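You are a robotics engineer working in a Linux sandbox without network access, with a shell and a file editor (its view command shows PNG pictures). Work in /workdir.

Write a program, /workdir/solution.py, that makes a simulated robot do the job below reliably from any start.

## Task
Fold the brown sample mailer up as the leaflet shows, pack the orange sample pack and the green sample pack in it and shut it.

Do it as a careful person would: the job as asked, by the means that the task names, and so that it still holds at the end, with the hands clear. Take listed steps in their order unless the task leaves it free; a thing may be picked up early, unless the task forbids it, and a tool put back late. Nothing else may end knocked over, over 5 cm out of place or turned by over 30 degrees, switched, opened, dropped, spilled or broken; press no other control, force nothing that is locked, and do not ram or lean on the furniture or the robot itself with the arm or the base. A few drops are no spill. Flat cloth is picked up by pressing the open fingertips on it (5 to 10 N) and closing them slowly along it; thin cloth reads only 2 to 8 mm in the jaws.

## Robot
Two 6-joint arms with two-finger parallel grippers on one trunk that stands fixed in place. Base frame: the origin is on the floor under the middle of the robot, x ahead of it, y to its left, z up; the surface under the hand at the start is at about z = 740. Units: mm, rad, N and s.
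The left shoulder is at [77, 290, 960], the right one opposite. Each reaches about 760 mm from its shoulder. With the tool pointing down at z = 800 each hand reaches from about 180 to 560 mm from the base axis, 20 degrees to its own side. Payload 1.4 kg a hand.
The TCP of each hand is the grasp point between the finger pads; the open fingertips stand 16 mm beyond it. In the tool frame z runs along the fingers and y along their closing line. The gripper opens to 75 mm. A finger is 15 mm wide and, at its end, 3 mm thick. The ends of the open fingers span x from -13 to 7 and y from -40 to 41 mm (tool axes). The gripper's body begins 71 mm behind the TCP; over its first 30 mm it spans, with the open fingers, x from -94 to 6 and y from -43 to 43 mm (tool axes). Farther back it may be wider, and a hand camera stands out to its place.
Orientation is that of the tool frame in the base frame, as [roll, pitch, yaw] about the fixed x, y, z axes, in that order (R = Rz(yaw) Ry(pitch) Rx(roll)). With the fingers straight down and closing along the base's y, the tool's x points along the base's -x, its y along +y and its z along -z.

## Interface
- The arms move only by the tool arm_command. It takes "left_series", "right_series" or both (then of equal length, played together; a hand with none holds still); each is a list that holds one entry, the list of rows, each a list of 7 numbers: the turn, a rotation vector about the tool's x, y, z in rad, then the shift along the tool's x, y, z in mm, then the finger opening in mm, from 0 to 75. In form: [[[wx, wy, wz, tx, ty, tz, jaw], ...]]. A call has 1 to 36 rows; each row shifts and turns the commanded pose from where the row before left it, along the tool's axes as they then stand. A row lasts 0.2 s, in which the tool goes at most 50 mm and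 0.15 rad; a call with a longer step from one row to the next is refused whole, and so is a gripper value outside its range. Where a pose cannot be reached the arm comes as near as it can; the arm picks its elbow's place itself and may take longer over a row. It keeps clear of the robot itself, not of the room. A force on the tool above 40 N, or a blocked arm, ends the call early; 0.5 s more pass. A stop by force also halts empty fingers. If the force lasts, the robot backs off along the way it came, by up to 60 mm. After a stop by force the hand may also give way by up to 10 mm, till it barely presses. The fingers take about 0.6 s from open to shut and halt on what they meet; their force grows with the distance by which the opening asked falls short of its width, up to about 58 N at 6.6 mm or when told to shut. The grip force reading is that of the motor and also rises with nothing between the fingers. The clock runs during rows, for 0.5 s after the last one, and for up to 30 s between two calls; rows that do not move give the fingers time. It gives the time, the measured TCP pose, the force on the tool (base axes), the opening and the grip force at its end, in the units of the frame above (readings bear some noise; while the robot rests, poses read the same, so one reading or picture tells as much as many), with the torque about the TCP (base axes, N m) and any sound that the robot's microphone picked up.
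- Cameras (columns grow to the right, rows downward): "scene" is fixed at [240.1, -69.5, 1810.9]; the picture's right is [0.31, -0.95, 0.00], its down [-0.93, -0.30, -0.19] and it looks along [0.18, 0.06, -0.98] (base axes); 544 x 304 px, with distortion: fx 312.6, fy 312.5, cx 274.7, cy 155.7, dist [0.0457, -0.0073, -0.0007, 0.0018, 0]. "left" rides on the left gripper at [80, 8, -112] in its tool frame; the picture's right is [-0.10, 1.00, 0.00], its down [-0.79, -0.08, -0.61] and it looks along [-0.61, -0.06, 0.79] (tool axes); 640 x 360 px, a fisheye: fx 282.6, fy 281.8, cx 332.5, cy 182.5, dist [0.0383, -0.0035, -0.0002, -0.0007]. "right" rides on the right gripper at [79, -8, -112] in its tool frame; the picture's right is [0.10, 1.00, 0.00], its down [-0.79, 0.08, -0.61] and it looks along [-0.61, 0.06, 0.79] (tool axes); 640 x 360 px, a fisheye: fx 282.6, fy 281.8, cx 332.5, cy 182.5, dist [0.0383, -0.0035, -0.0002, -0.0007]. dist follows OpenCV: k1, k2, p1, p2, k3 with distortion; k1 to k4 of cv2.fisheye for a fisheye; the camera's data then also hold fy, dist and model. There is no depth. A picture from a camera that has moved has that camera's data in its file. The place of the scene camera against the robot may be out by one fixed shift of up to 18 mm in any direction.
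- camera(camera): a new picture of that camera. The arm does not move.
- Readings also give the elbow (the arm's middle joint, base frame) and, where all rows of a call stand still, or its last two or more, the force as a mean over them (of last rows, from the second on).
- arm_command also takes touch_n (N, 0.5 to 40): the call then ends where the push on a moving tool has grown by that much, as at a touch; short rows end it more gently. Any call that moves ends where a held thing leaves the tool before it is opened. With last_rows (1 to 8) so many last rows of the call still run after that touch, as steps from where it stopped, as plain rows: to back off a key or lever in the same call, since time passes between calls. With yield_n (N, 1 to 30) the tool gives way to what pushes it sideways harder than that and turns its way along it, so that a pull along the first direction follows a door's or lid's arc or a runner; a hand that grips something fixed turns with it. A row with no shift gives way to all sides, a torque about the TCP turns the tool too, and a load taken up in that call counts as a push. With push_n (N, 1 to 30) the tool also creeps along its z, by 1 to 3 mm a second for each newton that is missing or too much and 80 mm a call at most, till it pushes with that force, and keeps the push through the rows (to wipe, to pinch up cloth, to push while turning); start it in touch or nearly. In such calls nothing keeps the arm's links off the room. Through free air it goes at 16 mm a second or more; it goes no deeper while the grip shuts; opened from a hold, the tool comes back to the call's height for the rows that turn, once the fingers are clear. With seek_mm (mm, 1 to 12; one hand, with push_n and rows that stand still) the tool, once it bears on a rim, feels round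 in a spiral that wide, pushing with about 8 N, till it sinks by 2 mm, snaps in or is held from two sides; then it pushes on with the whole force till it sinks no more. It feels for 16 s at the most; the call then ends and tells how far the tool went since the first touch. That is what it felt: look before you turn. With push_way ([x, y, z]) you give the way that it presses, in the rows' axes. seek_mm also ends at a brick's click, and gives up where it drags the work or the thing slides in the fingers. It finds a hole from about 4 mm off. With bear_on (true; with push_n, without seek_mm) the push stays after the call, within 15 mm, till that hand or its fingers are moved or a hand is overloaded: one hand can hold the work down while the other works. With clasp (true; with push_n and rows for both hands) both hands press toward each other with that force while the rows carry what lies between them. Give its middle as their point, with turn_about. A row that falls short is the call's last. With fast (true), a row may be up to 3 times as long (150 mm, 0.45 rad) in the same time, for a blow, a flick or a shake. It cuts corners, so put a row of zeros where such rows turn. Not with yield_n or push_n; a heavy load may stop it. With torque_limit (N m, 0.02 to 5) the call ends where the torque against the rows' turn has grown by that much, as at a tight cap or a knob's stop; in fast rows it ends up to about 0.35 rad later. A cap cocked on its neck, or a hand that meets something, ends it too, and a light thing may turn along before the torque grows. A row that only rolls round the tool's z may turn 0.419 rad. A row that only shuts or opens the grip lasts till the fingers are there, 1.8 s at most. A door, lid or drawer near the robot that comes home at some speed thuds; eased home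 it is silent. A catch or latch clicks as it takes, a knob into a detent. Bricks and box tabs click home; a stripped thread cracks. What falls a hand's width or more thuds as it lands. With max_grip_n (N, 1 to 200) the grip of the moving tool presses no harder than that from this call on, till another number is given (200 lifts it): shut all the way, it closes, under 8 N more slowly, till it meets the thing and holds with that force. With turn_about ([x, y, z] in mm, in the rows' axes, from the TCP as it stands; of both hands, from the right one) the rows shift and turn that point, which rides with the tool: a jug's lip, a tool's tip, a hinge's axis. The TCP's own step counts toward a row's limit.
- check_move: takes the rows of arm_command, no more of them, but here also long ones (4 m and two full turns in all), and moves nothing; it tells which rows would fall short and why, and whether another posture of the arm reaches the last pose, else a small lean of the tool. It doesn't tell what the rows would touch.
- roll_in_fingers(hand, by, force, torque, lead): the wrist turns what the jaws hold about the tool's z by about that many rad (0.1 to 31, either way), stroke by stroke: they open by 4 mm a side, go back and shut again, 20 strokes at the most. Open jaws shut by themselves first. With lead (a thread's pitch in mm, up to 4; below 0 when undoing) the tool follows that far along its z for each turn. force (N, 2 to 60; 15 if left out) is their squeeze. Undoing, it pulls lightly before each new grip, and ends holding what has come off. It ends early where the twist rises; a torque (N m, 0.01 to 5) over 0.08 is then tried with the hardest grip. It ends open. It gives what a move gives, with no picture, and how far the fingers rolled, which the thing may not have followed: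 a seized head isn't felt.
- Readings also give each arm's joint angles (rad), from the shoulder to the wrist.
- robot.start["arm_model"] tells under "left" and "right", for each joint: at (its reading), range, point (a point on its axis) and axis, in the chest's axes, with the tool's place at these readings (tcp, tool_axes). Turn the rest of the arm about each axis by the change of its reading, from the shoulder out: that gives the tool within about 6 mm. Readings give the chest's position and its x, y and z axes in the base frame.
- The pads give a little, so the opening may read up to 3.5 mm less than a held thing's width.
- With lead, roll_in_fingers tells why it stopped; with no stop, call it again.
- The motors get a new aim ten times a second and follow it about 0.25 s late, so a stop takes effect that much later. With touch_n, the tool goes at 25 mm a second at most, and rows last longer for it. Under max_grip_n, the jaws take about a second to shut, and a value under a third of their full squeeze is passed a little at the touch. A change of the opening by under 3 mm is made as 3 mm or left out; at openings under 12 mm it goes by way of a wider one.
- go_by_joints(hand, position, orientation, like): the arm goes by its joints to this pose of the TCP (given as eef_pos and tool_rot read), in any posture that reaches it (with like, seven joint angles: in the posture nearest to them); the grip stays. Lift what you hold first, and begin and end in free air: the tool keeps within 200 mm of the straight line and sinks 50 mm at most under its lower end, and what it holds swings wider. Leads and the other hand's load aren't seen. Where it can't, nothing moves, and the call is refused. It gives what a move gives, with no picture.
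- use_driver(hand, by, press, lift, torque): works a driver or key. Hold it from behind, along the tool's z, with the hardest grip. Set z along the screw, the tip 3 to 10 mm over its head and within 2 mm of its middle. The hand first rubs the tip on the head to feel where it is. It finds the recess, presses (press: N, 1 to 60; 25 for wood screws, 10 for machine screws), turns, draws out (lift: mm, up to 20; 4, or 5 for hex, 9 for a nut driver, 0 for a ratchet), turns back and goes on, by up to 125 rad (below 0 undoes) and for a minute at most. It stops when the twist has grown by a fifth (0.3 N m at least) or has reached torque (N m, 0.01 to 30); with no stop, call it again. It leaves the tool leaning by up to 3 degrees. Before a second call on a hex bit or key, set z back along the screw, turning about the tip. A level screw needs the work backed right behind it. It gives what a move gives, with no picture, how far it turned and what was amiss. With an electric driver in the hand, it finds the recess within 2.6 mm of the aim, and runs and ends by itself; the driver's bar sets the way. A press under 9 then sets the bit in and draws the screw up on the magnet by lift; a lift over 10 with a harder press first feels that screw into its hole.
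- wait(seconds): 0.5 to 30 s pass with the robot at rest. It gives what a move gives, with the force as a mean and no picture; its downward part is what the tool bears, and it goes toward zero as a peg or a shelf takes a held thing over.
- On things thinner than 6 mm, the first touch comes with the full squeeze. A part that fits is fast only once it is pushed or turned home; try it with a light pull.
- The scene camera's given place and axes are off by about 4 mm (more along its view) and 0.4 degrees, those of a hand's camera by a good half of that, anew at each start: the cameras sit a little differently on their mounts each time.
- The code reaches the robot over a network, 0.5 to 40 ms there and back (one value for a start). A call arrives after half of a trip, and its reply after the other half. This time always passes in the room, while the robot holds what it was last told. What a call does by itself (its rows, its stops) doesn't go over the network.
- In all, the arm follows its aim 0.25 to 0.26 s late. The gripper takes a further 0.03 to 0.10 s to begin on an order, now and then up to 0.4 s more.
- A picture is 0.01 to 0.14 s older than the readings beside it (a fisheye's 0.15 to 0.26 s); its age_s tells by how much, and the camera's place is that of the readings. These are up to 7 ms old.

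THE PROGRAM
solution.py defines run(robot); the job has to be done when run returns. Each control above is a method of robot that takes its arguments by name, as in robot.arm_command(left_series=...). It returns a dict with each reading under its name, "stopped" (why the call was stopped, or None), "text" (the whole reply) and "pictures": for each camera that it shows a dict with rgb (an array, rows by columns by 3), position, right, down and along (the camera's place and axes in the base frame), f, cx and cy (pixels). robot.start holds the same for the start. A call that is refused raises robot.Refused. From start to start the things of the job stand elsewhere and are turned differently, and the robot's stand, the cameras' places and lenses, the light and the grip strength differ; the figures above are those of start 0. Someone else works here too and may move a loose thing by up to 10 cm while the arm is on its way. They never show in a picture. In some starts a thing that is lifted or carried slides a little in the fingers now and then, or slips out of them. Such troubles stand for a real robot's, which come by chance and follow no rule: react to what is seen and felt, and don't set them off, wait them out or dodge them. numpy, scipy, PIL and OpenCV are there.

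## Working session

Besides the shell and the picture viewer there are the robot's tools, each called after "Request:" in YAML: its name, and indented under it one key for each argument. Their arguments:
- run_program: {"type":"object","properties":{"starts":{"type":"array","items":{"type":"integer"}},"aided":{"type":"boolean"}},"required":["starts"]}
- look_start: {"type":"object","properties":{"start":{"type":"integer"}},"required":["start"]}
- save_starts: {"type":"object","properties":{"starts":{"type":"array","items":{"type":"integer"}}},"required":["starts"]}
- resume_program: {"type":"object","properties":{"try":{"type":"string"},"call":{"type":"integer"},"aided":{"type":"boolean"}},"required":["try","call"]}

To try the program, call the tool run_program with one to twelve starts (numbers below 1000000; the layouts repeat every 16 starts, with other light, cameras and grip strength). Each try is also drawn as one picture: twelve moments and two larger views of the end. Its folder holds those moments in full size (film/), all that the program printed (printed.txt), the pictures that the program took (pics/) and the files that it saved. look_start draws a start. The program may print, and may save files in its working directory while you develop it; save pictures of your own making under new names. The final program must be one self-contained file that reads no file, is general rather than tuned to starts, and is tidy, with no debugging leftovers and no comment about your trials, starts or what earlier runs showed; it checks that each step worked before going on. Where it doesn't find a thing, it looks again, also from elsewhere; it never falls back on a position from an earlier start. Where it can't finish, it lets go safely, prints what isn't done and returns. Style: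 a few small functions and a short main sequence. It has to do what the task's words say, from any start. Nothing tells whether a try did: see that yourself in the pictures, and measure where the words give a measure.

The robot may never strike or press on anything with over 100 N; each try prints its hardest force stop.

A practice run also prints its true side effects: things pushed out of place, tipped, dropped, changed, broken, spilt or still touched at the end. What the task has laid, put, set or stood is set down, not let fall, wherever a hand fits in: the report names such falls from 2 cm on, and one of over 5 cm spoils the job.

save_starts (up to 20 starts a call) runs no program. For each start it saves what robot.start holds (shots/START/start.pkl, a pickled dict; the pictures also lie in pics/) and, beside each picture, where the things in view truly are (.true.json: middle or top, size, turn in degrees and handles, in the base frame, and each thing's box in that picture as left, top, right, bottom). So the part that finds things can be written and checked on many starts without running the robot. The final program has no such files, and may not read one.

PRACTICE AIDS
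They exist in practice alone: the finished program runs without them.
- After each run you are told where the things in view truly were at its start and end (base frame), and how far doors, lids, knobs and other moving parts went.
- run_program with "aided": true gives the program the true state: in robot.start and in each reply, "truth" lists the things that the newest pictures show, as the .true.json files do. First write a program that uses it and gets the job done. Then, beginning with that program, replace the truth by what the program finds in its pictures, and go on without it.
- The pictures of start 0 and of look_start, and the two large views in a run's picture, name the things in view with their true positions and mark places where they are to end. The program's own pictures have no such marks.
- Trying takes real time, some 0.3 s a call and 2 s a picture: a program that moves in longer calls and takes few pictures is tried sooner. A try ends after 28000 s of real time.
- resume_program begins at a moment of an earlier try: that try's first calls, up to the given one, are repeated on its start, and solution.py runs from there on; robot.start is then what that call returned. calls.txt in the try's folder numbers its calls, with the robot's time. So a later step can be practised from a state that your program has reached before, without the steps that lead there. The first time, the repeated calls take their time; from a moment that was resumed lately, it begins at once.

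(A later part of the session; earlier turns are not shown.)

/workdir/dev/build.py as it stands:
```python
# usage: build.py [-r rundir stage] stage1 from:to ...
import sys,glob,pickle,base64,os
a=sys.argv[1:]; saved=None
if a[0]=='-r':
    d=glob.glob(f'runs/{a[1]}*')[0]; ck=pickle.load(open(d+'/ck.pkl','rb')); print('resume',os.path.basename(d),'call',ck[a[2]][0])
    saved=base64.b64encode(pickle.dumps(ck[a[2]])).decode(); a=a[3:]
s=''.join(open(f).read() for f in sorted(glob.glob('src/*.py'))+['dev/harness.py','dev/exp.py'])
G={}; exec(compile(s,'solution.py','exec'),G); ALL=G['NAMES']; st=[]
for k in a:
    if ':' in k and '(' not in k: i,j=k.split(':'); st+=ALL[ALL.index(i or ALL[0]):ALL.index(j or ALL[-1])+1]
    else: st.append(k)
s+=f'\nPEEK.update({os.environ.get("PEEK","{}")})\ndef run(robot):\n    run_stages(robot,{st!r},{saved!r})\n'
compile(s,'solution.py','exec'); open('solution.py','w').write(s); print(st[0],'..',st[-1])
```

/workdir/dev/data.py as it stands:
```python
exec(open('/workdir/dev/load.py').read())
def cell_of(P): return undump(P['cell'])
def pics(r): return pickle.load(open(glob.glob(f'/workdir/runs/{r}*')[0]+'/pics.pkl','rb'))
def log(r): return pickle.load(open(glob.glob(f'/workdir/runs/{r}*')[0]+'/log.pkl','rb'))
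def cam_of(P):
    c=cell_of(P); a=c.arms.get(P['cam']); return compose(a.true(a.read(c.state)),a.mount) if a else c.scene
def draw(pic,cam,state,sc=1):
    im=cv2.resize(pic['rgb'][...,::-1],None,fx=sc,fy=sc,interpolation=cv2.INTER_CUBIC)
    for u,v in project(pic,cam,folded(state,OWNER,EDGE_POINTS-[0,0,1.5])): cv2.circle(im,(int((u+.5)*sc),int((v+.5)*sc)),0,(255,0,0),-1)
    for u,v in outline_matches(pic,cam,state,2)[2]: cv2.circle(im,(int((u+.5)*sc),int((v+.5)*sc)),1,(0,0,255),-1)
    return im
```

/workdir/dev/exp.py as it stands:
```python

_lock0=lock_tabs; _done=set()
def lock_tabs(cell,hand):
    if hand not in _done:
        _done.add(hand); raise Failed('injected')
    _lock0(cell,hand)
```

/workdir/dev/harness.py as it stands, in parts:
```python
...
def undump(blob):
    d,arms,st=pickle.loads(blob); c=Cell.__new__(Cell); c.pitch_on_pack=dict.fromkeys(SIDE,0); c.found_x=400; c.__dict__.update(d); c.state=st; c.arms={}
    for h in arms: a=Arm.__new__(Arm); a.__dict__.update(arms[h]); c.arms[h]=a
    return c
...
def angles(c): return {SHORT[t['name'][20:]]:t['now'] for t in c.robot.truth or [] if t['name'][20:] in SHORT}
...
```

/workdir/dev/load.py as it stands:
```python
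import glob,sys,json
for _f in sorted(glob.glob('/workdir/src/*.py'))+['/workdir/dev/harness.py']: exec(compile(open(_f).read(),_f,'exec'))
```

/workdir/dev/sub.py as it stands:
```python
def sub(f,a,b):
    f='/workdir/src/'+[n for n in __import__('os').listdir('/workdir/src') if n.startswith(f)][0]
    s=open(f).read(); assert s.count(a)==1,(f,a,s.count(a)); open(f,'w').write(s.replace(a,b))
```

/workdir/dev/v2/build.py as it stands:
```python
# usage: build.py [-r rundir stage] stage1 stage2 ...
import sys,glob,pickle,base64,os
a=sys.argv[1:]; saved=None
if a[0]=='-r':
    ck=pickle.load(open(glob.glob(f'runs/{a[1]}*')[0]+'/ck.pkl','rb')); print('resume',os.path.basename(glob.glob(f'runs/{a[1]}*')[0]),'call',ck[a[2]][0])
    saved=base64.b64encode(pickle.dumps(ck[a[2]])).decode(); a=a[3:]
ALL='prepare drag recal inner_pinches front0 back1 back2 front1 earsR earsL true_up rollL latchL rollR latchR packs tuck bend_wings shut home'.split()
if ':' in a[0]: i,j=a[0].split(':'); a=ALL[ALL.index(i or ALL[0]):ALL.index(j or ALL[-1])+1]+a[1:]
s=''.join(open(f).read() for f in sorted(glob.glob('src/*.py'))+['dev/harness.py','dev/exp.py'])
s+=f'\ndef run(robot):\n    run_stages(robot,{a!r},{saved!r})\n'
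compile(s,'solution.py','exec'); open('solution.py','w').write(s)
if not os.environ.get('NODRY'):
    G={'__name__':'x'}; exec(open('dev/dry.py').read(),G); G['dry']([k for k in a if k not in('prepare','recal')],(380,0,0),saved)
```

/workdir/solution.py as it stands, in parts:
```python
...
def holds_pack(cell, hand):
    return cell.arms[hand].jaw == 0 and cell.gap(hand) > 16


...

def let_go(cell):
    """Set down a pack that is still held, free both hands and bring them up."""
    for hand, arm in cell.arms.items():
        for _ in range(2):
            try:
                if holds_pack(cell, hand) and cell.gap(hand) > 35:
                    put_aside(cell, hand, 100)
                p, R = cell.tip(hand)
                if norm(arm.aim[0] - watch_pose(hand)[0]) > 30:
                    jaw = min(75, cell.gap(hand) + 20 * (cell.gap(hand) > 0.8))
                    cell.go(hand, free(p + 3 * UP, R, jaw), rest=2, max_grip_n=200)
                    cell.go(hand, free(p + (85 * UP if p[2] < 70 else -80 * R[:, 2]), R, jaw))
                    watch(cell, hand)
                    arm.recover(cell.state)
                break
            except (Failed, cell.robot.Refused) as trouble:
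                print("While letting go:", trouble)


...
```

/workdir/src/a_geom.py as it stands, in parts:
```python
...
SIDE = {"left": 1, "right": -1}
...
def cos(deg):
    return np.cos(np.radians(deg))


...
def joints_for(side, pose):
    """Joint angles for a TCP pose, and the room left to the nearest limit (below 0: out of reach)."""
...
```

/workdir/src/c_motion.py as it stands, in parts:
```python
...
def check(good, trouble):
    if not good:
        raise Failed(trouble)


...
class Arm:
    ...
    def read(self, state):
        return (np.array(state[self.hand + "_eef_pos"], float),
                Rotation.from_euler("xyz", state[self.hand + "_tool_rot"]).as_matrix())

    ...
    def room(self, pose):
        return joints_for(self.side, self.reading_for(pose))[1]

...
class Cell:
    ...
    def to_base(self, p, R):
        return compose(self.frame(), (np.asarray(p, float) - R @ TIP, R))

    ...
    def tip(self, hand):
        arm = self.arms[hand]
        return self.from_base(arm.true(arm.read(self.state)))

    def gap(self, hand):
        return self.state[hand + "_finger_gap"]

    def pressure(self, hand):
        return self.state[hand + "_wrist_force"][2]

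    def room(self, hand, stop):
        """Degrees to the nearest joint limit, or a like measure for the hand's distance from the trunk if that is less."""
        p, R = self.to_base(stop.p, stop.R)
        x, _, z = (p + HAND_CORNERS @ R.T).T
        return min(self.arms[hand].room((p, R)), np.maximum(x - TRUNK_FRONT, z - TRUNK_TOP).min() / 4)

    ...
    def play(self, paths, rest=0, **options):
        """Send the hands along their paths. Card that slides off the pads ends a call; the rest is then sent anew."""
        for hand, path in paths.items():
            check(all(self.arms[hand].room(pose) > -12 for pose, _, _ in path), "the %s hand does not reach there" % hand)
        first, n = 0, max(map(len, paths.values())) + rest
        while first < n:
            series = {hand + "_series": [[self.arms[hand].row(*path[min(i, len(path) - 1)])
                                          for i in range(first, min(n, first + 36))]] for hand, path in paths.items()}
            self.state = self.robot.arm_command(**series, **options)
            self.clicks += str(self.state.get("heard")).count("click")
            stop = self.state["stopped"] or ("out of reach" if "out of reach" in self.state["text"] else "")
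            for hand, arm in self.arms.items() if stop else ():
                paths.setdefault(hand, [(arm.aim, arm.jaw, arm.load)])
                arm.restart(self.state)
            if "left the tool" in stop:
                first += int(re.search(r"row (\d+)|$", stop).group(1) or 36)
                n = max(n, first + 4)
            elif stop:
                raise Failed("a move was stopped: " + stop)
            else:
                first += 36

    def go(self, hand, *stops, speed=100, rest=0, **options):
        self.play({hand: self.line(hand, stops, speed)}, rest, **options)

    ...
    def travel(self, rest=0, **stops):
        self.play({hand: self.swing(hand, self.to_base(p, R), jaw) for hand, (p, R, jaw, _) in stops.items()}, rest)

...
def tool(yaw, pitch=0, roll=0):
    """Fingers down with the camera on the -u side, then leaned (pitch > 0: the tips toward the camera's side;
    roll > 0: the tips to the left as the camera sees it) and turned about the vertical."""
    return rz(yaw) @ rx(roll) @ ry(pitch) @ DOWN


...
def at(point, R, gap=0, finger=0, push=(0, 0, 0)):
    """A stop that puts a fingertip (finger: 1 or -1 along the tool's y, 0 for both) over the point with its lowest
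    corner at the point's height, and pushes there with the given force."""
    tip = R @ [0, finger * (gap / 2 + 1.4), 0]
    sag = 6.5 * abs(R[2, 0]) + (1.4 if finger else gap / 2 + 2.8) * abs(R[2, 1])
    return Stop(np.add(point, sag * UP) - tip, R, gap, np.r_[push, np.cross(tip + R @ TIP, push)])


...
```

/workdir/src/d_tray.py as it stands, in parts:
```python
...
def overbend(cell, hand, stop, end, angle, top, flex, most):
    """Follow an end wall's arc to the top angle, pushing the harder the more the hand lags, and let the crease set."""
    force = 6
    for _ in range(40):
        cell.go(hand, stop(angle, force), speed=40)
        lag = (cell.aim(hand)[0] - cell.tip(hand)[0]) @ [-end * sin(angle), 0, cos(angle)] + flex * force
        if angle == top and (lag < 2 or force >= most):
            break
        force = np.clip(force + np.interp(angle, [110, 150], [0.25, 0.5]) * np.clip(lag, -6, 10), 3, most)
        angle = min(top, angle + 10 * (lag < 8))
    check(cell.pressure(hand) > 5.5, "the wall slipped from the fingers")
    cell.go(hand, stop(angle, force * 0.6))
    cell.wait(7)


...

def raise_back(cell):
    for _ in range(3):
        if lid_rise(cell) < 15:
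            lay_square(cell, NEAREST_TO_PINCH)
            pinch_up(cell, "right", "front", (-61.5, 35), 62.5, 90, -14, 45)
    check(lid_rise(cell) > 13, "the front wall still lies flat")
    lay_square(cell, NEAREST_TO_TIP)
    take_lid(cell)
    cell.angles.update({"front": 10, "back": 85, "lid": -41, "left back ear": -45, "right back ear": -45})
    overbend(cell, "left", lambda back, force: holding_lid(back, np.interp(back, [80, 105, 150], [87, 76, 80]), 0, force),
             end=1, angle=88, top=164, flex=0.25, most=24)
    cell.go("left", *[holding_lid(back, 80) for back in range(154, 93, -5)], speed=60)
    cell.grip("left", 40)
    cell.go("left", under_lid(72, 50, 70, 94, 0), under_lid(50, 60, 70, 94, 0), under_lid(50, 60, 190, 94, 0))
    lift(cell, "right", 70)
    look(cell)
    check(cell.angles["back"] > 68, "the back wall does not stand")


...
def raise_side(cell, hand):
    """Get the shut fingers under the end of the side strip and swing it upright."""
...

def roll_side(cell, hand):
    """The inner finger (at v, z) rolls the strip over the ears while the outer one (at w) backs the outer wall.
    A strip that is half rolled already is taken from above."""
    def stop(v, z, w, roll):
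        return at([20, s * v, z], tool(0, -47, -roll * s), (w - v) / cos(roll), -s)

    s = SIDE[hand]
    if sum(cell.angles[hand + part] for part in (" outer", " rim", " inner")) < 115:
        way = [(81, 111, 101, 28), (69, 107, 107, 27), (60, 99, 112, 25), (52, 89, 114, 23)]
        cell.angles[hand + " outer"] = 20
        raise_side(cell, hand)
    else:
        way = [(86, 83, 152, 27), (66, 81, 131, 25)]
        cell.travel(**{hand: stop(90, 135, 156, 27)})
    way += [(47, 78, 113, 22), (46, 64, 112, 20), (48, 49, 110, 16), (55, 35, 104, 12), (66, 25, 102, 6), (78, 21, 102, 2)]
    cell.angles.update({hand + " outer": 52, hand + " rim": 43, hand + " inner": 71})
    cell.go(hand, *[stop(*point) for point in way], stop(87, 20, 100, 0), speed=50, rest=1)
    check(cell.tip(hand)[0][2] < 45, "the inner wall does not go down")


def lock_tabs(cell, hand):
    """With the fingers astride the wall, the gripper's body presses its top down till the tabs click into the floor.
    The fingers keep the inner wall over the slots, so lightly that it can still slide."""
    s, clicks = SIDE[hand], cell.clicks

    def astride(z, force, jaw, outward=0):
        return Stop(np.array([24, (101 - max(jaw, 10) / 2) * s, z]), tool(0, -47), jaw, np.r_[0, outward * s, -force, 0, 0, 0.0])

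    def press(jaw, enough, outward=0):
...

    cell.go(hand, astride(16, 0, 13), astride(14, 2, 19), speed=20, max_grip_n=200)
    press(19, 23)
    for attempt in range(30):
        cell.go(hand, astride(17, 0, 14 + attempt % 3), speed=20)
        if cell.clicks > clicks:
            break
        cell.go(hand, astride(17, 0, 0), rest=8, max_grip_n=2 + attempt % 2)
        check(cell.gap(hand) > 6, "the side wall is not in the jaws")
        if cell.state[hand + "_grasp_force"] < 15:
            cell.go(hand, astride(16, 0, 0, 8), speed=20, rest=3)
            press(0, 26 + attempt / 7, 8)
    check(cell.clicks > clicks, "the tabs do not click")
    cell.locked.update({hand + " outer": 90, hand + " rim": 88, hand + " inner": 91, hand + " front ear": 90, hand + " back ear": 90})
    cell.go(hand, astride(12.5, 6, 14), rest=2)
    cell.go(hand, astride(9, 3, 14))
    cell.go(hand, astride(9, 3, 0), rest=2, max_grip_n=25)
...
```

```bash
cd /workdir && python3 - <<'EOF'
exec(open('dev/sub.py').read())
sub('c_','''        """Send the hands along their paths. Card that slides off the pads ends a call; the rest is then sent anew."""
''','''        """Send the hands along their paths. Card that slides off the pads ends a call, and so may a jolt to the hand
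        that only holds the work; the rest is then sent anew, after a jolt just once."""
''')
sub('c_','''        first, n = 0, max(map(len, paths.values())) + rest
''','''        first, n, holding = 0, max(map(len, paths.values())) + rest, SIDE.keys() - paths.keys()
''')
sub('c_','''            if "left the tool" in stop:
''','''            jolted = {hand for hand in holding if "(%s hand): the force" % hand in stop and self.pressure(hand) < 20}
            holding -= jolted
            if jolted or "left the tool" in stop:
''')
sub('d_','''        if angle == top and (lag < 2 or force >= most):
''','''        if angle == top and (lag < 2 or force >= most) or cell.pressure(hand) > 28:
''')
sub('d_','''def raise_back(cell):
''','''def raise_back(cell):
    if cell.angles["back"] > 75:
        return
''')
s=open('src/d_tray.py').read()
i=s.index('def roll_side'); j=s.index('def lock_tabs')
s=s[:i]+'''def roll_side(cell, hand):
    """The inner finger (at v, z) rolls the strip over the ears while the outer one (at w) backs the outer wall.
    A strip that is curled already is taken on a tighter arc."""
    def stop(v, z, w, roll):
        return at([20, s * v, z], tool(0, -47, -roll * s), (w - v) / cos(roll), -s)

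    s = SIDE[hand]
    if sum(cell.angles[hand + part] for part in (" outer", " rim", " inner")) < 80:
        way = [(81, 111, 101, 28), (69, 107, 107, 27), (60, 99, 112, 25), (52, 89, 114, 23), (47, 78, 113, 22),
               (46, 64, 112, 20), (48, 49, 110, 16), (55, 35, 104, 12)]
        cell.angles[hand + " outer"] = 20
        raise_side(cell, hand)
    else:
        way = [(165, 56, 185, 30), (140, 74, 175, 30), (116, 82, 166, 31), (92, 83, 152, 32), (74, 81, 130, 32),
               (62, 77, 114, 31), (56, 71, 105, 28), (55, 50, 105, 18), (58, 36, 104, 12)]
        cell.travel(**{hand: stop(180, 125, 200, 27)})
    way += [(66, 25, 102, 6), (78, 21, 102, 2), (87, 20, 100, 0)]
    cell.angles.update({hand + " outer": 50, hand + " rim": 32, hand + " inner": 71})
    cell.go(hand, *[stop(*point) for point in way], speed=50, rest=1)
    check(cell.tip(hand)[0][2] < 45 and cell.gap(hand) < 30, "the inner wall does not go down")


'''+s[j:]
open('src/d_tray.py','w').write(s)
sub('d_','check(cell.gap(hand) > 6, "the side wall is not in the jaws")','check(6 < cell.gap(hand) < 30, "the side wall is not in the jaws")')
EOF
cat > /tmp/t.py <<'EOF'
exec(open('/workdir/dev/data.py').read())
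ck=pickle.load(open('runs/138_start215/ck.pkl','rb')); c=undump(ck['square_ends'][1])
for h,s in SIDE.items():
  print(h,[round(c.room(h,at([20,s*v,z],tool(0,-47,-roll*s),(w-v)/cos(roll),-s))) for v,z,w,roll in [(180,125,200,27),(165, 56, 185, 30), (140, 74, 175, 30), (116, 82, 166, 31), (92, 83, 152, 32), (74, 81, 130, 32),(62, 77, 114, 31), (56, 71, 105, 28), (55, 50, 105, 18), (58, 36, 104, 12),(81, 111, 101, 28), (69, 107, 107, 27), (60, 99, 112, 25), (52, 89, 114, 23)]])
  print(joints_for(s,c.to_base(*at([20,s*74,81],tool(0,-47,-32*s),66,-s)[:2]))[0].round())
EOF
python3 /tmp/t.py
```

```text
left [19, 19, 19, 19, 19, 19, 19, 19, 19, 19, 19, 19, 19, 19]
[ 25.  18. 151. -43.  90.  40.]
right [20, 19, 20, 20, 20, 20, 20, 20, 20, 20, 20, 20, 20, 20]
[ 25.  18. 150. -43.  88.  39.]
```

```bash
cd /workdir && python3 dev/build.py -r 138_start1002 square_ends close_sideL:release_tray
```

```text
resume 138_start1002 call 358
close_sideL .. release_tray
```

Request:
resume_program:
  try: "138_start1002"
  call: 358
  aided: true

```text
start 1002: the program ran to its end; ended at 732 s after 75 calls; force stops 3, the hardest at 40 N; side effects: none; picture: runs/139_start1002/film.png
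truly, at the start (base frame, mm): brown sample mailer middle [391.0, 101.0, 741.0], turned -78.0 degrees; orange sample pack middle [413.0, 478.0, 749.0], turned 130.0 degrees; brown sample mailer inside top [394.0, 101.0, 743.0], turned -78.0 degrees; green sample pack middle [466.0, -183.0, 749.0], turned 16.0 degrees; brown sample mailer left front ear middle [275.0, 200.0, 741.0], turned to -0.0 degrees (shut 90.0, open 0.0); brown sample mailer left outer wall middle [362.0, 228.0, 741.0], turned to 0.0 degrees (shut 90.0, open 0.0); brown sample mailer left wall top middle [355.0, 262.0, 741.0], turned to 0.0 degrees (shut 90.0, open 0.0); brown sample mailer front wall middle [300.0, 81.0, 741.0], turned to 0.0 degrees (shut 90.0, open 0.0); brown sample mailer left inner wall middle [348.0, 295.0, 741.0], turned to 0.0 degrees (shut 90.0, open 0.0); brown sample mailer left back ear middle [454.0, 240.0, 741.0], turned to 0.0 degrees (shut 90.0, open 0.0); brown sample mailer back wall middle [481.0, 121.0, 741.0], turned to -0.0 degrees (shut 90.0, open 0.0); brown sample mailer right front ear middle [327.0, -39.0, 741.0], turned to -0.0 degrees (shut 90.0, open 0.0); brown sample mailer right outer wall middle [419.0, -26.0, 741.0], turned to 0.0 degrees (shut 90.0, open 0.0); brown sample mailer left lid wing middle [548.0, 248.0, 741.0], turned to 0.0 degrees (shut 90.0, open 0.0); brown sample mailer right inner wall middle [433.0, -94.0, 741.0], turned to 0.0 degrees (shut 90.0, open 0.0); brown sample mailer right wall top middle [426.0, -60.0, 741.0], turned to 0.0 degrees (shut 90.0, open 0.0)
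truly, at the end (base frame, mm): brown sample mailer middle [431.0, -2.0, 741.0], turned -98.0 degrees; orange sample pack middle [372.0, 444.0, 749.0], turned -180.0 degrees; brown sample mailer inside top [435.0, -3.0, 743.0], turned -98.0 degrees; green sample pack middle [416.0, -379.0, 749.0], turned 1.0 degrees; brown sample mailer right lid wing middle [518.0, -126.0, 849.0], turned to 0.0 degrees (shut 90.0, open 0.0); brown sample mailer left inner wall middle [448.0, 121.0, 821.0], turned to 70.3 degrees (shut 90.0, open 0.0); brown sample mailer left wall top middle [450.0, 137.0, 793.0], turned to 5.5 degrees (shut 90.0, open 0.0); brown sample mailer right inner wall middle [404.0, -198.0, 751.0], turned to 17.7 degrees (shut 90.0, open 0.0); brown sample mailer left lid wing middle [548.0, 93.0, 849.0], turned to 1.3 degrees (shut 90.0, open 0.0); brown sample mailer right back ear middle [452.0, -100.0, 772.0], turned to 91.7 degrees (shut 90.0, open 0.0); brown sample mailer right wall top middle [408.0, -166.0, 742.0], turned to -0.0 degrees (shut 90.0, open 0.0); brown sample mailer right front ear middle [385.0, -91.0, 771.0], turned to 91.4 degrees (shut 90.0, open 0.0); brown sample mailer left outer wall middle [447.0, 115.0, 766.0], turned to 50.0 degrees (shut 90.0, open 0.0); brown sample mailer left front ear middle [411.0, 96.0, 771.0], turned to 90.7 degrees (shut 90.0, open 0.0); brown sample mailer right outer wall middle [413.0, -131.0, 742.0], turned to 0.1 degrees (shut 90.0, open 0.0); brown sample mailer left back ear middle [477.0, 87.0, 772.0], turned to 90.6 degrees (shut 90.0, open 0.0)
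truly, parts that move: brown sample mailer left front ear turns from 90 (shut) to 0 (open) degrees: -0 at the start, -61.8 to 154.9 on the way, 90.7 at the end; brown sample mailer left outer wall turns from 90 (shut) to 0 (open) degrees: 0 at the start, -0.1 to 90.5 on the way, 50 at the end; brown sample mailer left wall top turns from 90 (shut) to 0 (open) degrees: 0 at the start, -9.3 to 49.7 on the way, 5.5 at the end; brown sample mailer front wall turns from 90 (shut) to 0 (open) degrees: 0 at the start, 0 to 155.9 on the way, 91.9 at the end; brown sample mailer left inner wall turns from 90 (shut) to 0 (open) degrees: 0 at the start, 0 to 125.2 on the way, 70.3 at the end; brown sample mailer left back ear turns from 90 (shut) to 0 (open) degrees: 0 at the start, -78.9 to 154.6 on the way, 90.6 at the end; brown sample mailer back wall turns from 90 (shut) to 0 (open) degrees: -0 at the start, -0.4 to 161.7 on the way, 89.8 at the end; brown sample mailer right front ear turns from 90 (shut) to 0 (open) degrees: -0 at the start, -61.8 to 156.2 on the way, 91.4 at the end
Trouble: injected
Trouble: a move was stopped: stopped in row 27 (left hand): the force on the tool passed its limit at 40 N (the readings
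Trouble: a move was stopped: stopped in row 28 (left hand): the force on the tool passed its limit at 40 N (the readings
Trouble: the inner wall does not go down
Not done close_sideL
END close_sideL 731.8
```

```bash
cd /workdir; python3 dev/p.py 139 close_sideL close_sideR '^(?!.*(settle|watch|press|lock_tabs|pin|bear|raise_side|let_go))' | cut -c1-150 | head -48
```

```text
# 139_start1002
== close_sideL call 358 t 599
361 LOOK [382 0 -1] F=89 B=89 lid=-42 LFe=89 LBe=90 Li=15 RFe=91 RBe=90 Ri=16
371 roll_side: L[27 92 30] e[7 -3 6] f[-1 0 2] g11/10 Lo=90 Lt=50 Li=125 F=89 B=90 LFe=90 RFe=92 LBe=90 RBe=92
372 roll_side: L[26 92 30] e[6 -3 5] f[4 -3 0] g12/5 R[-7 -29 1] e[-6 -4 -6] f[-1 -2 20]
Trouble: injected
382 LOOK [382 0 0] Lo=50 Lt=27 Li=66
388 LOOK [383 2 -1] moved [1 2 0]
389 roll_side: L[16 192 119] e[-4 1 -5] f[3 0 -1] g23/0 Lo=50 Lt=23 Li=70
[call 390 stopped: stopped in row 27 (left hand): the force on the tool passed its limit]
390 roll_side: L[30 76 49] e[10 -19 24] f[2 2 4] g55/48 |[8 -3 -2]| Lo=77 Lt=-9 Li=125 F=92 B=92 LFe=121 LBe=121
Trouble: a move was stopped: stopped in row 27 (left hand): the force on the tool passed its limit at 40 N (the readings are from after the stop); the
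400 LOOK [391 0 -3] moved [8 -2 -3] err[0 0 1] F=92 Lt=16(2) Li=57(70)
406 LOOK [392 1 -3]
407 roll_side: L[15 191 118] e[-5 0 -6] f[3 0 -2] g22/0 Lo=50 Lt=2 Li=70 B=89 LFe=91 LBe=90
[call 408 stopped: stopped in row 28 (left hand): the force on the tool passed its limit]
408 roll_side: L[37 72 52] e[17 -23 27] f[-1 6 6] g55/50 |[13 -8 -2]| Lo=78 Lt=-8 Li=124 B=92 LBe=123
Trouble: a move was stopped: stopped in row 28 (left hand): the force on the tool passed its limit at 40 N (the readings are from after the stop); the
418 LOOK [405 -6 -6] moved [13 -6 -2] Lo=44(50) Lt=18(2) Li=57(70)
424 LOOK [409 -2 -6] moved [4 4 0]
425 roll_side: L[16 190 122] e[-4 -1 -2] f[4 0 -1] g22/0 Lo=50 Lt=2 Li=70 B=89 LBe=90
[call 426 stopped: stopped in row 30 (right hand): the force on the tool passed its limit]
426 roll_side: L[34 72 46] e[14 -23 22] f[0 1 5] g55/47 |[13 -5 -2]| Lo=81 Lt=-8 Li=124 B=92 LBe=115
427 roll_side: L[33 71 43] e[13 -24 18] f[-10 17 20] g55/47 R[-5 -36 -1] e[-2 -7 -8] f[0 -5 24] g0/2 |[13 -5 -2]|
Trouble: the inner wall does not go down
Not done close_sideL
END close_sideL 732
```

```bash
cd /workdir && python3 - <<'EOF'
exec(open('dev/sub.py').read())
sub('d_','''        way = [(165, 56, 185, 30), (140, 74, 175, 30), (116, 82, 166, 31), (92, 83, 152, 32), (74, 81, 130, 32),
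               (62, 77, 114, 31), (56, 71, 105, 28), (55, 50, 105, 18), (58, 36, 104, 12)]
        cell.travel(**{hand: stop(180, 125, 200, 27)})
''','''        way = [(160, 62, 186, 52), (111, 68, 137, 52), (93, 77, 119, 52), (78, 81, 104, 52), (62, 80, 104, 38),
               (56, 71, 105, 28), (55, 50, 105, 18), (58, 36, 104, 12)]
        cell.travel(**{hand: stop(170, 125, 196, 52)})
''')
sub('d_','A strip that is curled already is taken on a tighter arc.','A strip that is curled already is raised by its outer wall.')
EOF
cat > /tmp/t.py <<'EOF'
exec(open('/workdir/dev/data.py').read())
ck=pickle.load(open('runs/138_start215/ck.pkl','rb')); c=undump(ck['square_ends'][1])
for h,s in SIDE.items():
  print(h,[round(c.room(h,at([20,s*v,z],tool(0,-47,-roll*s),(w-v)/cos(roll),-s))) for v,z,w,roll in [(170, 125, 196, 52),(160, 62, 186, 52), (111, 68, 137, 52), (93, 77, 119, 52), (78, 81, 104, 52), (62, 80, 104, 38)]])
EOF
python3 /tmp/t.py; python3 dev/build.py -r 138_start1002 square_ends close_sideL:release_tray
```

```text
left [18, 18, 19, 19, 19, 19]
right [17, 17, 16, 18, 20, 20]
resume 138_start1002 call 358
close_sideL .. release_tray
```

Request:
resume_program:
  try: "138_start1002"
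  call: 358
  aided: true

```text
start 1002: the program ran to its end; ended at 794 s after 119 calls; force stops 0; side effects: none; picture: runs/140_start1002/film.png
truly, at the start (base frame, mm): brown sample mailer middle [391.0, 101.0, 741.0], turned -78.0 degrees; orange sample pack middle [413.0, 478.0, 749.0], turned 130.0 degrees; brown sample mailer inside top [394.0, 101.0, 743.0], turned -78.0 degrees; green sample pack middle [466.0, -183.0, 749.0], turned 16.0 degrees; brown sample mailer left front ear middle [275.0, 200.0, 741.0], turned to -0.0 degrees (shut 90.0, open 0.0); brown sample mailer left outer wall middle [362.0, 228.0, 741.0], turned to 0.0 degrees (shut 90.0, open 0.0); brown sample mailer left wall top middle [355.0, 262.0, 741.0], turned to 0.0 degrees (shut 90.0, open 0.0); brown sample mailer front wall middle [300.0, 81.0, 741.0], turned to 0.0 degrees (shut 90.0, open 0.0); brown sample mailer left inner wall middle [348.0, 295.0, 741.0], turned to 0.0 degrees (shut 90.0, open 0.0); brown sample mailer left back ear middle [454.0, 240.0, 741.0], turned to 0.0 degrees (shut 90.0, open 0.0); brown sample mailer back wall middle [481.0, 121.0, 741.0], turned to -0.0 degrees (shut 90.0, open 0.0); brown sample mailer right front ear middle [327.0, -39.0, 741.0], turned to -0.0 degrees (shut 90.0, open 0.0); brown sample mailer right outer wall middle [419.0, -26.0, 741.0], turned to 0.0 degrees (shut 90.0, open 0.0); brown sample mailer left lid wing middle [548.0, 248.0, 741.0], turned to 0.0 degrees (shut 90.0, open 0.0); brown sample mailer right inner wall middle [433.0, -94.0, 741.0], turned to 0.0 degrees (shut 90.0, open 0.0); brown sample mailer right wall top middle [426.0, -60.0, 741.0], turned to 0.0 degrees (shut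 90.0, open 0.0)
truly, at the end (base frame, mm): brown sample mailer middle [385.0, 9.0, 741.0], turned -87.0 degrees; orange sample pack middle [372.0, 444.0, 749.0], turned -180.0 degrees; brown sample mailer inside top [389.0, 10.0, 743.0], turned -87.0 degrees; green sample pack middle [416.0, -379.0, 749.0], turned 1.0 degrees; brown sample mailer left lid wing middle [485.0, 125.0, 847.0], turned to 1.2 degrees (shut 90.0, open 0.0); brown sample mailer right lid wing middle [497.0, -95.0, 846.0], turned to -0.1 degrees (shut 90.0, open 0.0); brown sample mailer left wall top middle [380.0, 105.0, 805.0], turned to 89.2 degrees (shut 90.0, open 0.0); brown sample mailer right wall top middle [390.0, -86.0, 805.0], turned to 89.2 degrees (shut 90.0, open 0.0); brown sample mailer left outer wall middle [380.0, 108.0, 773.0], turned to 89.6 degrees (shut 90.0, open 0.0); brown sample mailer left inner wall middle [380.0, 101.0, 774.0], turned to 90.1 degrees (shut 90.0, open 0.0); brown sample mailer right outer wall middle [390.0, -89.0, 773.0], turned to 89.6 degrees (shut 90.0, open 0.0); brown sample mailer right inner wall middle [390.0, -82.0, 774.0], turned to 90.1 degrees (shut 90.0, open 0.0); brown sample mailer lid middle [490.0, 15.0, 846.0], turned to -45.9 degrees (shut 90.0, open 0.0); brown sample mailer tuck flap middle [554.0, 19.0, 906.0], turned to -1.2 degrees (shut 90.0, open 0.0); brown sample mailer back wall middle [447.0, 13.0, 773.0], turned to 89.5 degrees (shut 90.0, open 0.0); brown sample mailer front wall middle [323.0, 6.0, 773.0], turned to 89.1 degrees (shut 90.0, open 0.0)
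truly, parts that move: brown sample mailer left front ear turns from 90 (shut) to 0 (open) degrees: -0 at the start, -0 to 90.5 on the way, 89.5 at the end; brown sample mailer left outer wall turns from 90 (shut) to 0 (open) degrees: 0 at the start, 0 to 90.5 on the way, 89.6 at the end; brown sample mailer left wall top turns from 90 (shut) to 0 (open) degrees: 0 at the start, -0.2 to 90.6 on the way, 89.2 at the end; brown sample mailer front wall turns from 90 (shut) to 0 (open) degrees: 0 at the start, 0 to 89.1 on the way, 89.1 at the end; brown sample mailer left inner wall turns from 90 (shut) to 0 (open) degrees: 0 at the start, 0 to 125.4 on the way, 90.1 at the end; brown sample mailer left back ear turns from 90 (shut) to 0 (open) degrees: 0 at the start, 0 to 90.5 on the way, 89.8 at the end; brown sample mailer back wall turns from 90 (shut) to 0 (open) degrees: -0 at the start, -0 to 89.9 on the way, 89.5 at the end; brown sample mailer right front ear turns from 90 (shut) to 0 (open) degrees: -0 at the start, -0 to 91.6 on the way, 89.5 at the end
Trouble: injected
Trouble: injected
END release_tray 794.0
```

```bash
cd /workdir; python3 dev/p.py 140 close_sideL close_sideR '^(?!.*(settle|watch|press|lock_tabs|pin|bear|raise_side|let_go))' | cut -c1-150 | head -48
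```

```text
# 140_start1002
== close_sideL call 358 t 599
361 LOOK [382 0 -1] F=89 B=89 lid=-42 LFe=89 LBe=90 Li=15 RFe=91 RBe=90 Ri=18
371 roll_side: L[25 92 30] e[5 -2 5] f[-2 0 2] g11/9 Lo=90 Lt=49 Li=125 F=89 B=90 LFe=90 RFe=92 LBe=90 RBe=92
372 roll_side: L[24 92 28] e[4 -3 3] f[1 -1 3] g12/6 R[-8 -30 1] e[-8 -4 -6] f[0 -2 21]
Trouble: injected
382 LOOK [382 -1 -1] Lo=51 Lt=27 Li=66(71)
388 LOOK [381 -1 -1]
389 roll_side: L[18 184 106] e[-2 0 -5] f[2 0 -1] g42/0 Lo=50 Lt=23 Li=71
390 roll_side: L[26 92 27] e[6 -3 3] f[0 1 2] g12/6 Lo=90 Lt=50 Li=125
[call 404 heard: click, click]
== close_sideR call 408 t 679
413 LOOK [381 -2 -1] moved [0 0 -1] Lo=90 Lt=88 Li=91
423 roll_side: R[25 -93 29] e[5 2 4] f[-2 -1 2] g12/7 Lt=91 Li=90 Ro=90 Rt=49 Ri=125
424 roll_side: R[25 -93 29] e[5 2 4] f[3 2 -1] g12/5 L[26 94 13] e[3 -2 4] f[-11 8 31] g9/30
Trouble: injected
434 LOOK [380 3 2] moved [0 5 4] lid=-45 Ro=61(52) Rt=26 Ri=66(70)
435 clamp: L[-24 201 111] e[-4 1 -4] f[2 -1 -1] g40/0 Ro=52 Rt=28 Ri=70 lid=-45
436 clamp: L[-18 95 36] f[1 0 3] g40/0 RFe=89 RBe=89
437 clamp: L[-19 93 35] e[-1 -2 0] f[0 0 3] g9/32 |[-2 0 0]|
438 clamp: L[-19 94 34] f[-3 2 11] g9/32 |[-2 0 0]|
441 LOOK [378 3 2] moved [-2 0 0] Ri=66(70)
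442 roll_side: R[17 -184 107] e[-3 0 -5] f[3 1 -2] g42/0
443 roll_side: R[27 -91 31] e[7 4 6] f[-4 -3 7] g12/5 Ro=90 Rt=49 Ri=124
[call 459 heard: click, click]
```

```bash
cd /workdir && python3 - <<'EOF'
exec(open('dev/sub.py').read())
sub('f_','def let_go(cell):','def let_go(cell, packing):')
sub('f_','if holds_pack(cell, hand) and cell.gap(hand) > 35:','if packing and holds_pack(cell, hand):')
sub('f_','            let_go(cell)\n','            let_go(cell, step in (clear_pack, stow_pack))\n')
EOF
: > dev/exp.py; python3 dev/dry.py : 2>&1 | tail -5; cat src/*.py > solution.py; cp solution.py final_v3.py; python3 -c "import solution"; python3 -m pyflakes solution.py 2>/dev/null
```

```text
bend_tuck unclamp {lfin:LFe: -3, lfin:Lo: -3, lfin:Lt: -4, lfin:Li: -3}
bend_wings turn_wing_in {lfin:Lw: -4, rfin:Rw: -4}
bend_wings bend_wings {lfin:lid: -2, lfin:Lw: -4, rfin:lid: -2, rfin:Rw: -4}
shut_lid lead_tuck_in {rfin:lid: -1, rfin:T: -3}
time 630
```

Request:
run_program:
  starts: [1008,1009,1010,1011,1012,1013,1014,1015,1018,1023]

```text
start 1008: the program ran to its end; ended at 1129 s after 663 calls; force stops 0; side effects: none; picture: runs/141_start1008/film.png
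truly, at the start (base frame, mm): brown sample mailer middle [307.0, -7.0, 741.0], turned -90.0 degrees; orange sample pack middle [333.0, 301.0, 749.0], turned -58.0 degrees; brown sample mailer inside top [311.0, -7.0, 743.0], turned -90.0 degrees; green sample pack middle [406.0, -346.0, 749.0], turned 161.0 degrees; brown sample mailer left outer wall middle [306.0, 123.0, 741.0], turned to 0.0 degrees (shut 90.0, open 0.0); brown sample mailer right outer wall middle [308.0, -137.0, 741.0], turned to 0.0 degrees (shut 90.0, open 0.0); brown sample mailer left wall top middle [306.0, 158.0, 741.0], turned to 0.0 degrees (shut 90.0, open 0.0); brown sample mailer right wall top middle [308.0, -172.0, 741.0], turned to 0.0 degrees (shut 90.0, open 0.0); brown sample mailer left inner wall middle [306.0, 192.0, 741.0], turned to 0.0 degrees (shut 90.0, open 0.0); brown sample mailer right inner wall middle [308.0, -206.0, 741.0], turned to 0.0 degrees (shut 90.0, open 0.0); brown sample mailer left back ear middle [398.0, 116.0, 741.0], turned to 0.0 degrees (shut 90.0, open 0.0); brown sample mailer right back ear middle [400.0, -129.0, 741.0], turned to 0.0 degrees (shut 90.0, open 0.0); brown sample mailer right front ear middle [216.0, -130.0, 741.0], turned to -0.0 degrees (shut 90.0, open 0.0); brown sample mailer left front ear middle [215.0, 115.0, 741.0], turned to -0.0 degrees (shut 90.0, open 0.0); brown sample mailer back wall middle [400.0, -6.0, 741.0], turned to -0.0 degrees (shut 90.0, open 0.0); brown sample mailer front wall middle [214.0, -7.0, 741.0], turned to 0.0 degrees (shut 90.0, open 0.0)
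truly, at the end (base frame, mm): brown sample mailer left wall top middle [368.0, 106.0, 805.0], turned to 85.8 degrees (shut 90.0, open 0.0); brown sample mailer right wall top middle [373.0, -85.0, 805.0], turned to 88.6 degrees (shut 90.0, open 0.0); brown sample mailer left outer wall middle [368.0, 109.0, 773.0], turned to 89.6 degrees (shut 90.0, open 0.0); brown sample mailer left lid wing middle [368.0, 96.0, 779.0], turned to 93.3 degrees (shut 90.0, open 0.0); brown sample mailer left inner wall middle [368.0, 102.0, 774.0], turned to 93.5 degrees (shut 90.0, open 0.0); brown sample mailer right outer wall middle [373.0, -88.0, 773.0], turned to 89.6 degrees (shut 90.0, open 0.0); brown sample mailer right lid wing middle [373.0, -77.0, 779.0], turned to 89.4 degrees (shut 90.0, open 0.0); brown sample mailer right inner wall middle [373.0, -81.0, 774.0], turned to 90.8 degrees (shut 90.0, open 0.0); brown sample mailer lid middle [371.0, 11.0, 802.0], turned to 91.1 degrees (shut 90.0, open 0.0); brown sample mailer back wall middle [431.0, 12.0, 773.0], turned to 91.1 degrees (shut 90.0, open 0.0); brown sample mailer front wall middle [309.0, 9.0, 773.0], turned to 89.3 degrees (shut 90.0, open 0.0)
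truly, parts that move: brown sample mailer left outer wall turns from 90 (shut) to 0 (open) degrees: 0 at the start, -0.1 to 90.5 on the way, 89.6 at the end; brown sample mailer right outer wall turns from 90 (shut) to 0 (open) degrees: 0 at the start, -0.1 to 90.5 on the way, 89.6 at the end; brown sample mailer left wall top turns from 90 (shut) to 0 (open) degrees: 0 at the start, -1.3 to 90 on the way, 85.8 at the end; brown sample mailer right wall top turns from 90 (shut) to 0 (open) degrees: 0 at the start, -1.3 to 90.3 on the way, 88.6 at the end; brown sample mailer left inner wall turns from 90 (shut) to 0 (open) degrees: 0 at the start, -0.1 to 128.6 on the way, 93.5 at the end; brown sample mailer right inner wall turns from 90 (shut) to 0 (open) degrees: 0 at the start, 0 to 126.4 on the way, 90.8 at the end; brown sample mailer left back ear turns from 90 (shut) to 0 (open) degrees: 0 at the start, -78.9 to 154.8 on the way, 89.5 at the end; brown sample mailer right back ear turns from 90 (shut) to 0 (open) degrees: 0 at the start, -78.9 to 156.7 on the way, 89.5 at the end
Done: find the blank
Done: move the orange pack aside
Done: move the green pack aside
Done: lay the blank square
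Done: turn up the left strip's end
Done: turn up the right strip's end
Done: raise the back wall
Done: raise the front wall
Done: fold the right ears in
Done: fold the left ears in
Done: square the end walls
Done: roll and lock the left wall
Done: roll and lock the right wall
Done: let the tray stand
Done: pack the orange pack
Done: pack the green pack
Done: bend the tuck flap
Done: bend the lid's wings
Done: shut the lid

start 1009: the program ran to its end; ended at 1048 s after 640 calls; force stops 0; side effects: none; picture: runs/141_start1009/film.png
truly, at the start (base frame, mm): brown sample mailer middle [429.0, 80.0, 741.0], turned -55.0 degrees; orange sample pack middle [452.0, 429.0, 749.0], turned 130.0 degrees; brown sample mailer inside top [432.0, 82.0, 743.0], turned -55.0 degrees; green sample pack middle [472.0, -198.0, 749.0], turned 24.0 degrees; brown sample mailer left inner wall middle [315.0, 244.0, 741.0], turned to 0.0 degrees (shut 90.0, open 0.0); brown sample mailer left wall top middle [335.0, 215.0, 741.0], turned to 0.0 degrees (shut 90.0, open 0.0); brown sample mailer left outer wall middle [355.0, 187.0, 741.0], turned to 0.0 degrees (shut 90.0, open 0.0); brown sample mailer left back ear middle [434.0, 233.0, 741.0], turned to 0.0 degrees (shut 90.0, open 0.0); brown sample mailer right front ear middle [423.0, -73.0, 741.0], turned to -0.0 degrees (shut 90.0, open 0.0)
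truly, at the end (base frame, mm): brown sample mailer right wall top middle [390.0, -91.0, 805.0], turned to 88.9 degrees (shut 90.0, open 0.0); brown sample mailer left wall top middle [385.0, 100.0, 805.0], turned to 87.6 degrees (shut 90.0, open 0.0); brown sample mailer right outer wall middle [390.0, -94.0, 773.0], turned to 89.6 degrees (shut 90.0, open 0.0); brown sample mailer left outer wall middle [385.0, 103.0, 773.0], turned to 89.6 degrees (shut 90.0, open 0.0); brown sample mailer right lid wing middle [390.0, -82.0, 779.0], turned to 92.6 degrees (shut 90.0, open 0.0); brown sample mailer left lid wing middle [386.0, 90.0, 779.0], turned to 93.3 degrees (shut 90.0, open 0.0); brown sample mailer right inner wall middle [390.0, -87.0, 774.0], turned to 90.4 degrees (shut 90.0, open 0.0); brown sample mailer left inner wall middle [385.0, 96.0, 774.0], turned to 91.7 degrees (shut 90.0, open 0.0); brown sample mailer lid middle [388.0, 4.0, 802.0], turned to 91.2 degrees (shut 90.0, open 0.0); brown sample mailer back wall middle [449.0, 6.0, 773.0], turned to 91.0 degrees (shut 90.0, open 0.0); brown sample mailer front wall middle [326.0, 3.0, 773.0], turned to 89.3 degrees (shut 90.0, open 0.0)
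truly, parts that move: brown sample mailer left inner wall turns from 90 (shut) to 0 (open) degrees: 0 at the start, -0.1 to 123.8 on the way, 91.7 at the end; brown sample mailer left wall top turns from 90 (shut) to 0 (open) degrees: 0 at the start, -0.5 to 90.7 on the way, 87.6 at the end; brown sample mailer left outer wall turns from 90 (shut) to 0 (open) degrees: 0 at the start, -0.1 to 90.4 on the way, 89.6 at the end; brown sample mailer left back ear turns from 90 (shut) to 0 (open) degrees: 0 at the start, -78.9 to 149.1 on the way, 89.5 at the end; brown sample mailer right front ear turns from 90 (shut) to 0 (open) degrees: -0 at the start, -45.1 to 160 on the way, 89.5 at the end; brown sample mailer left lid wing turns from 90 (shut) to 0 (open) degrees: 0 at the start, 0 to 156.6 on the way, 93.3 at the end; brown sample mailer back wall turns from 90 (shut) to 0 (open) degrees: -0 at the start, -1.1 to 161.5 on the way, 91 at the end; brown sample mailer left front ear turns from 90 (shut) to 0 (open) degrees: -0 at the start, -45.1 to 153.4 on the way, 89.5 at the end
Done: find the blank
Done: move the orange pack aside
Done: move the green pack aside
Done: lay the blank square
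Done: turn up the left strip's end
Done: turn up the right strip's end
Done: raise the back wall
Trouble: the wall slipped from the fingers
Done: raise the front wall
Done: fold the right ears in
Done: fold the left ears in
Done: square the end walls
Done: roll and lock the left wall
Done: roll and lock the right wall
Done: let the tray stand
Done: pack the orange pack
Trouble: the grip on the pack does not suit the tray
Done: pack the green pack
Done: bend the tuck flap
Done: bend the lid's wings
Done: shut the lid

start 1010: the program ran to its end; ended at 1126 s after 705 calls; force stops 1, the hardest at 40 N; side effects: none; picture: runs/141_start1010/film.png
truly, at the start (base frame, mm): brown sample mailer middle [274.0, -6.0, 741.0], turned -81.0 degrees; orange sample pack middle [301.0, 367.0, 749.0], turned -69.0 degrees; brown sample mailer inside top [278.0, -5.0, 743.0], turned -81.0 degrees; green sample pack middle [369.0, -250.0, 749.0], turned -146.0 degrees; brown sample mailer left wall top middle [249.0, 157.0, 741.0], turned to 0.0 degrees (shut 90.0, open 0.0); brown sample mailer left inner wall middle [244.0, 191.0, 741.0], turned to 0.0 degrees (shut 90.0, open 0.0); brown sample mailer left outer wall middle [254.0, 122.0, 741.0], turned to 0.0 degrees (shut 90.0, open 0.0); brown sample mailer left back ear middle [346.0, 129.0, 741.0], turned to 0.0 degrees (shut 90.0, open 0.0); brown sample mailer left front ear middle [165.0, 101.0, 741.0], turned to -0.0 degrees (shut 90.0, open 0.0); brown sample mailer left lid wing middle [440.0, 131.0, 741.0], turned to 0.0 degrees (shut 90.0, open 0.0); brown sample mailer back wall middle [366.0, 8.0, 741.0], turned to -0.0 degrees (shut 90.0, open 0.0); brown sample mailer front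 wall middle [182.0, -20.0, 741.0], turned to 0.0 degrees (shut 90.0, open 0.0); brown sample mailer lid middle [456.0, 22.0, 741.0], turned to -0.0 degrees (shut 90.0, open 0.0); brown sample mailer right inner wall middle [304.0, -203.0, 741.0], turned to 0.0 degrees (shut 90.0, open 0.0); brown sample mailer right wall top middle [299.0, -169.0, 741.0], turned to 0.0 degrees (shut 90.0, open 0.0); brown sample mailer tuck flap middle [543.0, 35.0, 741.0], turned to -0.0 degrees (shut 90.0, open 0.0)
truly, at the end (base frame, mm): brown sample mailer left wall top middle [375.0, 107.0, 805.0], turned to 87.6 degrees (shut 90.0, open 0.0); brown sample mailer right wall top middle [377.0, -83.0, 805.0], turned to 88.5 degrees (shut 90.0, open 0.0); brown sample mailer left outer wall middle [375.0, 110.0, 773.0], turned to 89.6 degrees (shut 90.0, open 0.0); brown sample mailer left lid wing middle [375.0, 97.0, 779.0], turned to 94.6 degrees (shut 90.0, open 0.0); brown sample mailer left inner wall middle [375.0, 103.0, 774.0], turned to 91.7 degrees (shut 90.0, open 0.0); brown sample mailer right outer wall middle [377.0, -87.0, 773.0], turned to 89.6 degrees (shut 90.0, open 0.0); brown sample mailer right lid wing middle [378.0, -75.0, 779.0], turned to 89.1 degrees (shut 90.0, open 0.0); brown sample mailer right inner wall middle [377.0, -79.0, 774.0], turned to 90.8 degrees (shut 90.0, open 0.0); brown sample mailer lid middle [376.0, 12.0, 802.0], turned to 91.1 degrees (shut 90.0, open 0.0); brown sample mailer back wall middle [437.0, 13.0, 773.0], turned to 91.1 degrees (shut 90.0, open 0.0); brown sample mailer front wall middle [314.0, 11.0, 773.0], turned to 89.3 degrees (shut 90.0, open 0.0); mailer leaflet middle [776.0, 146.0, 873.0], turned -95.0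 degrees
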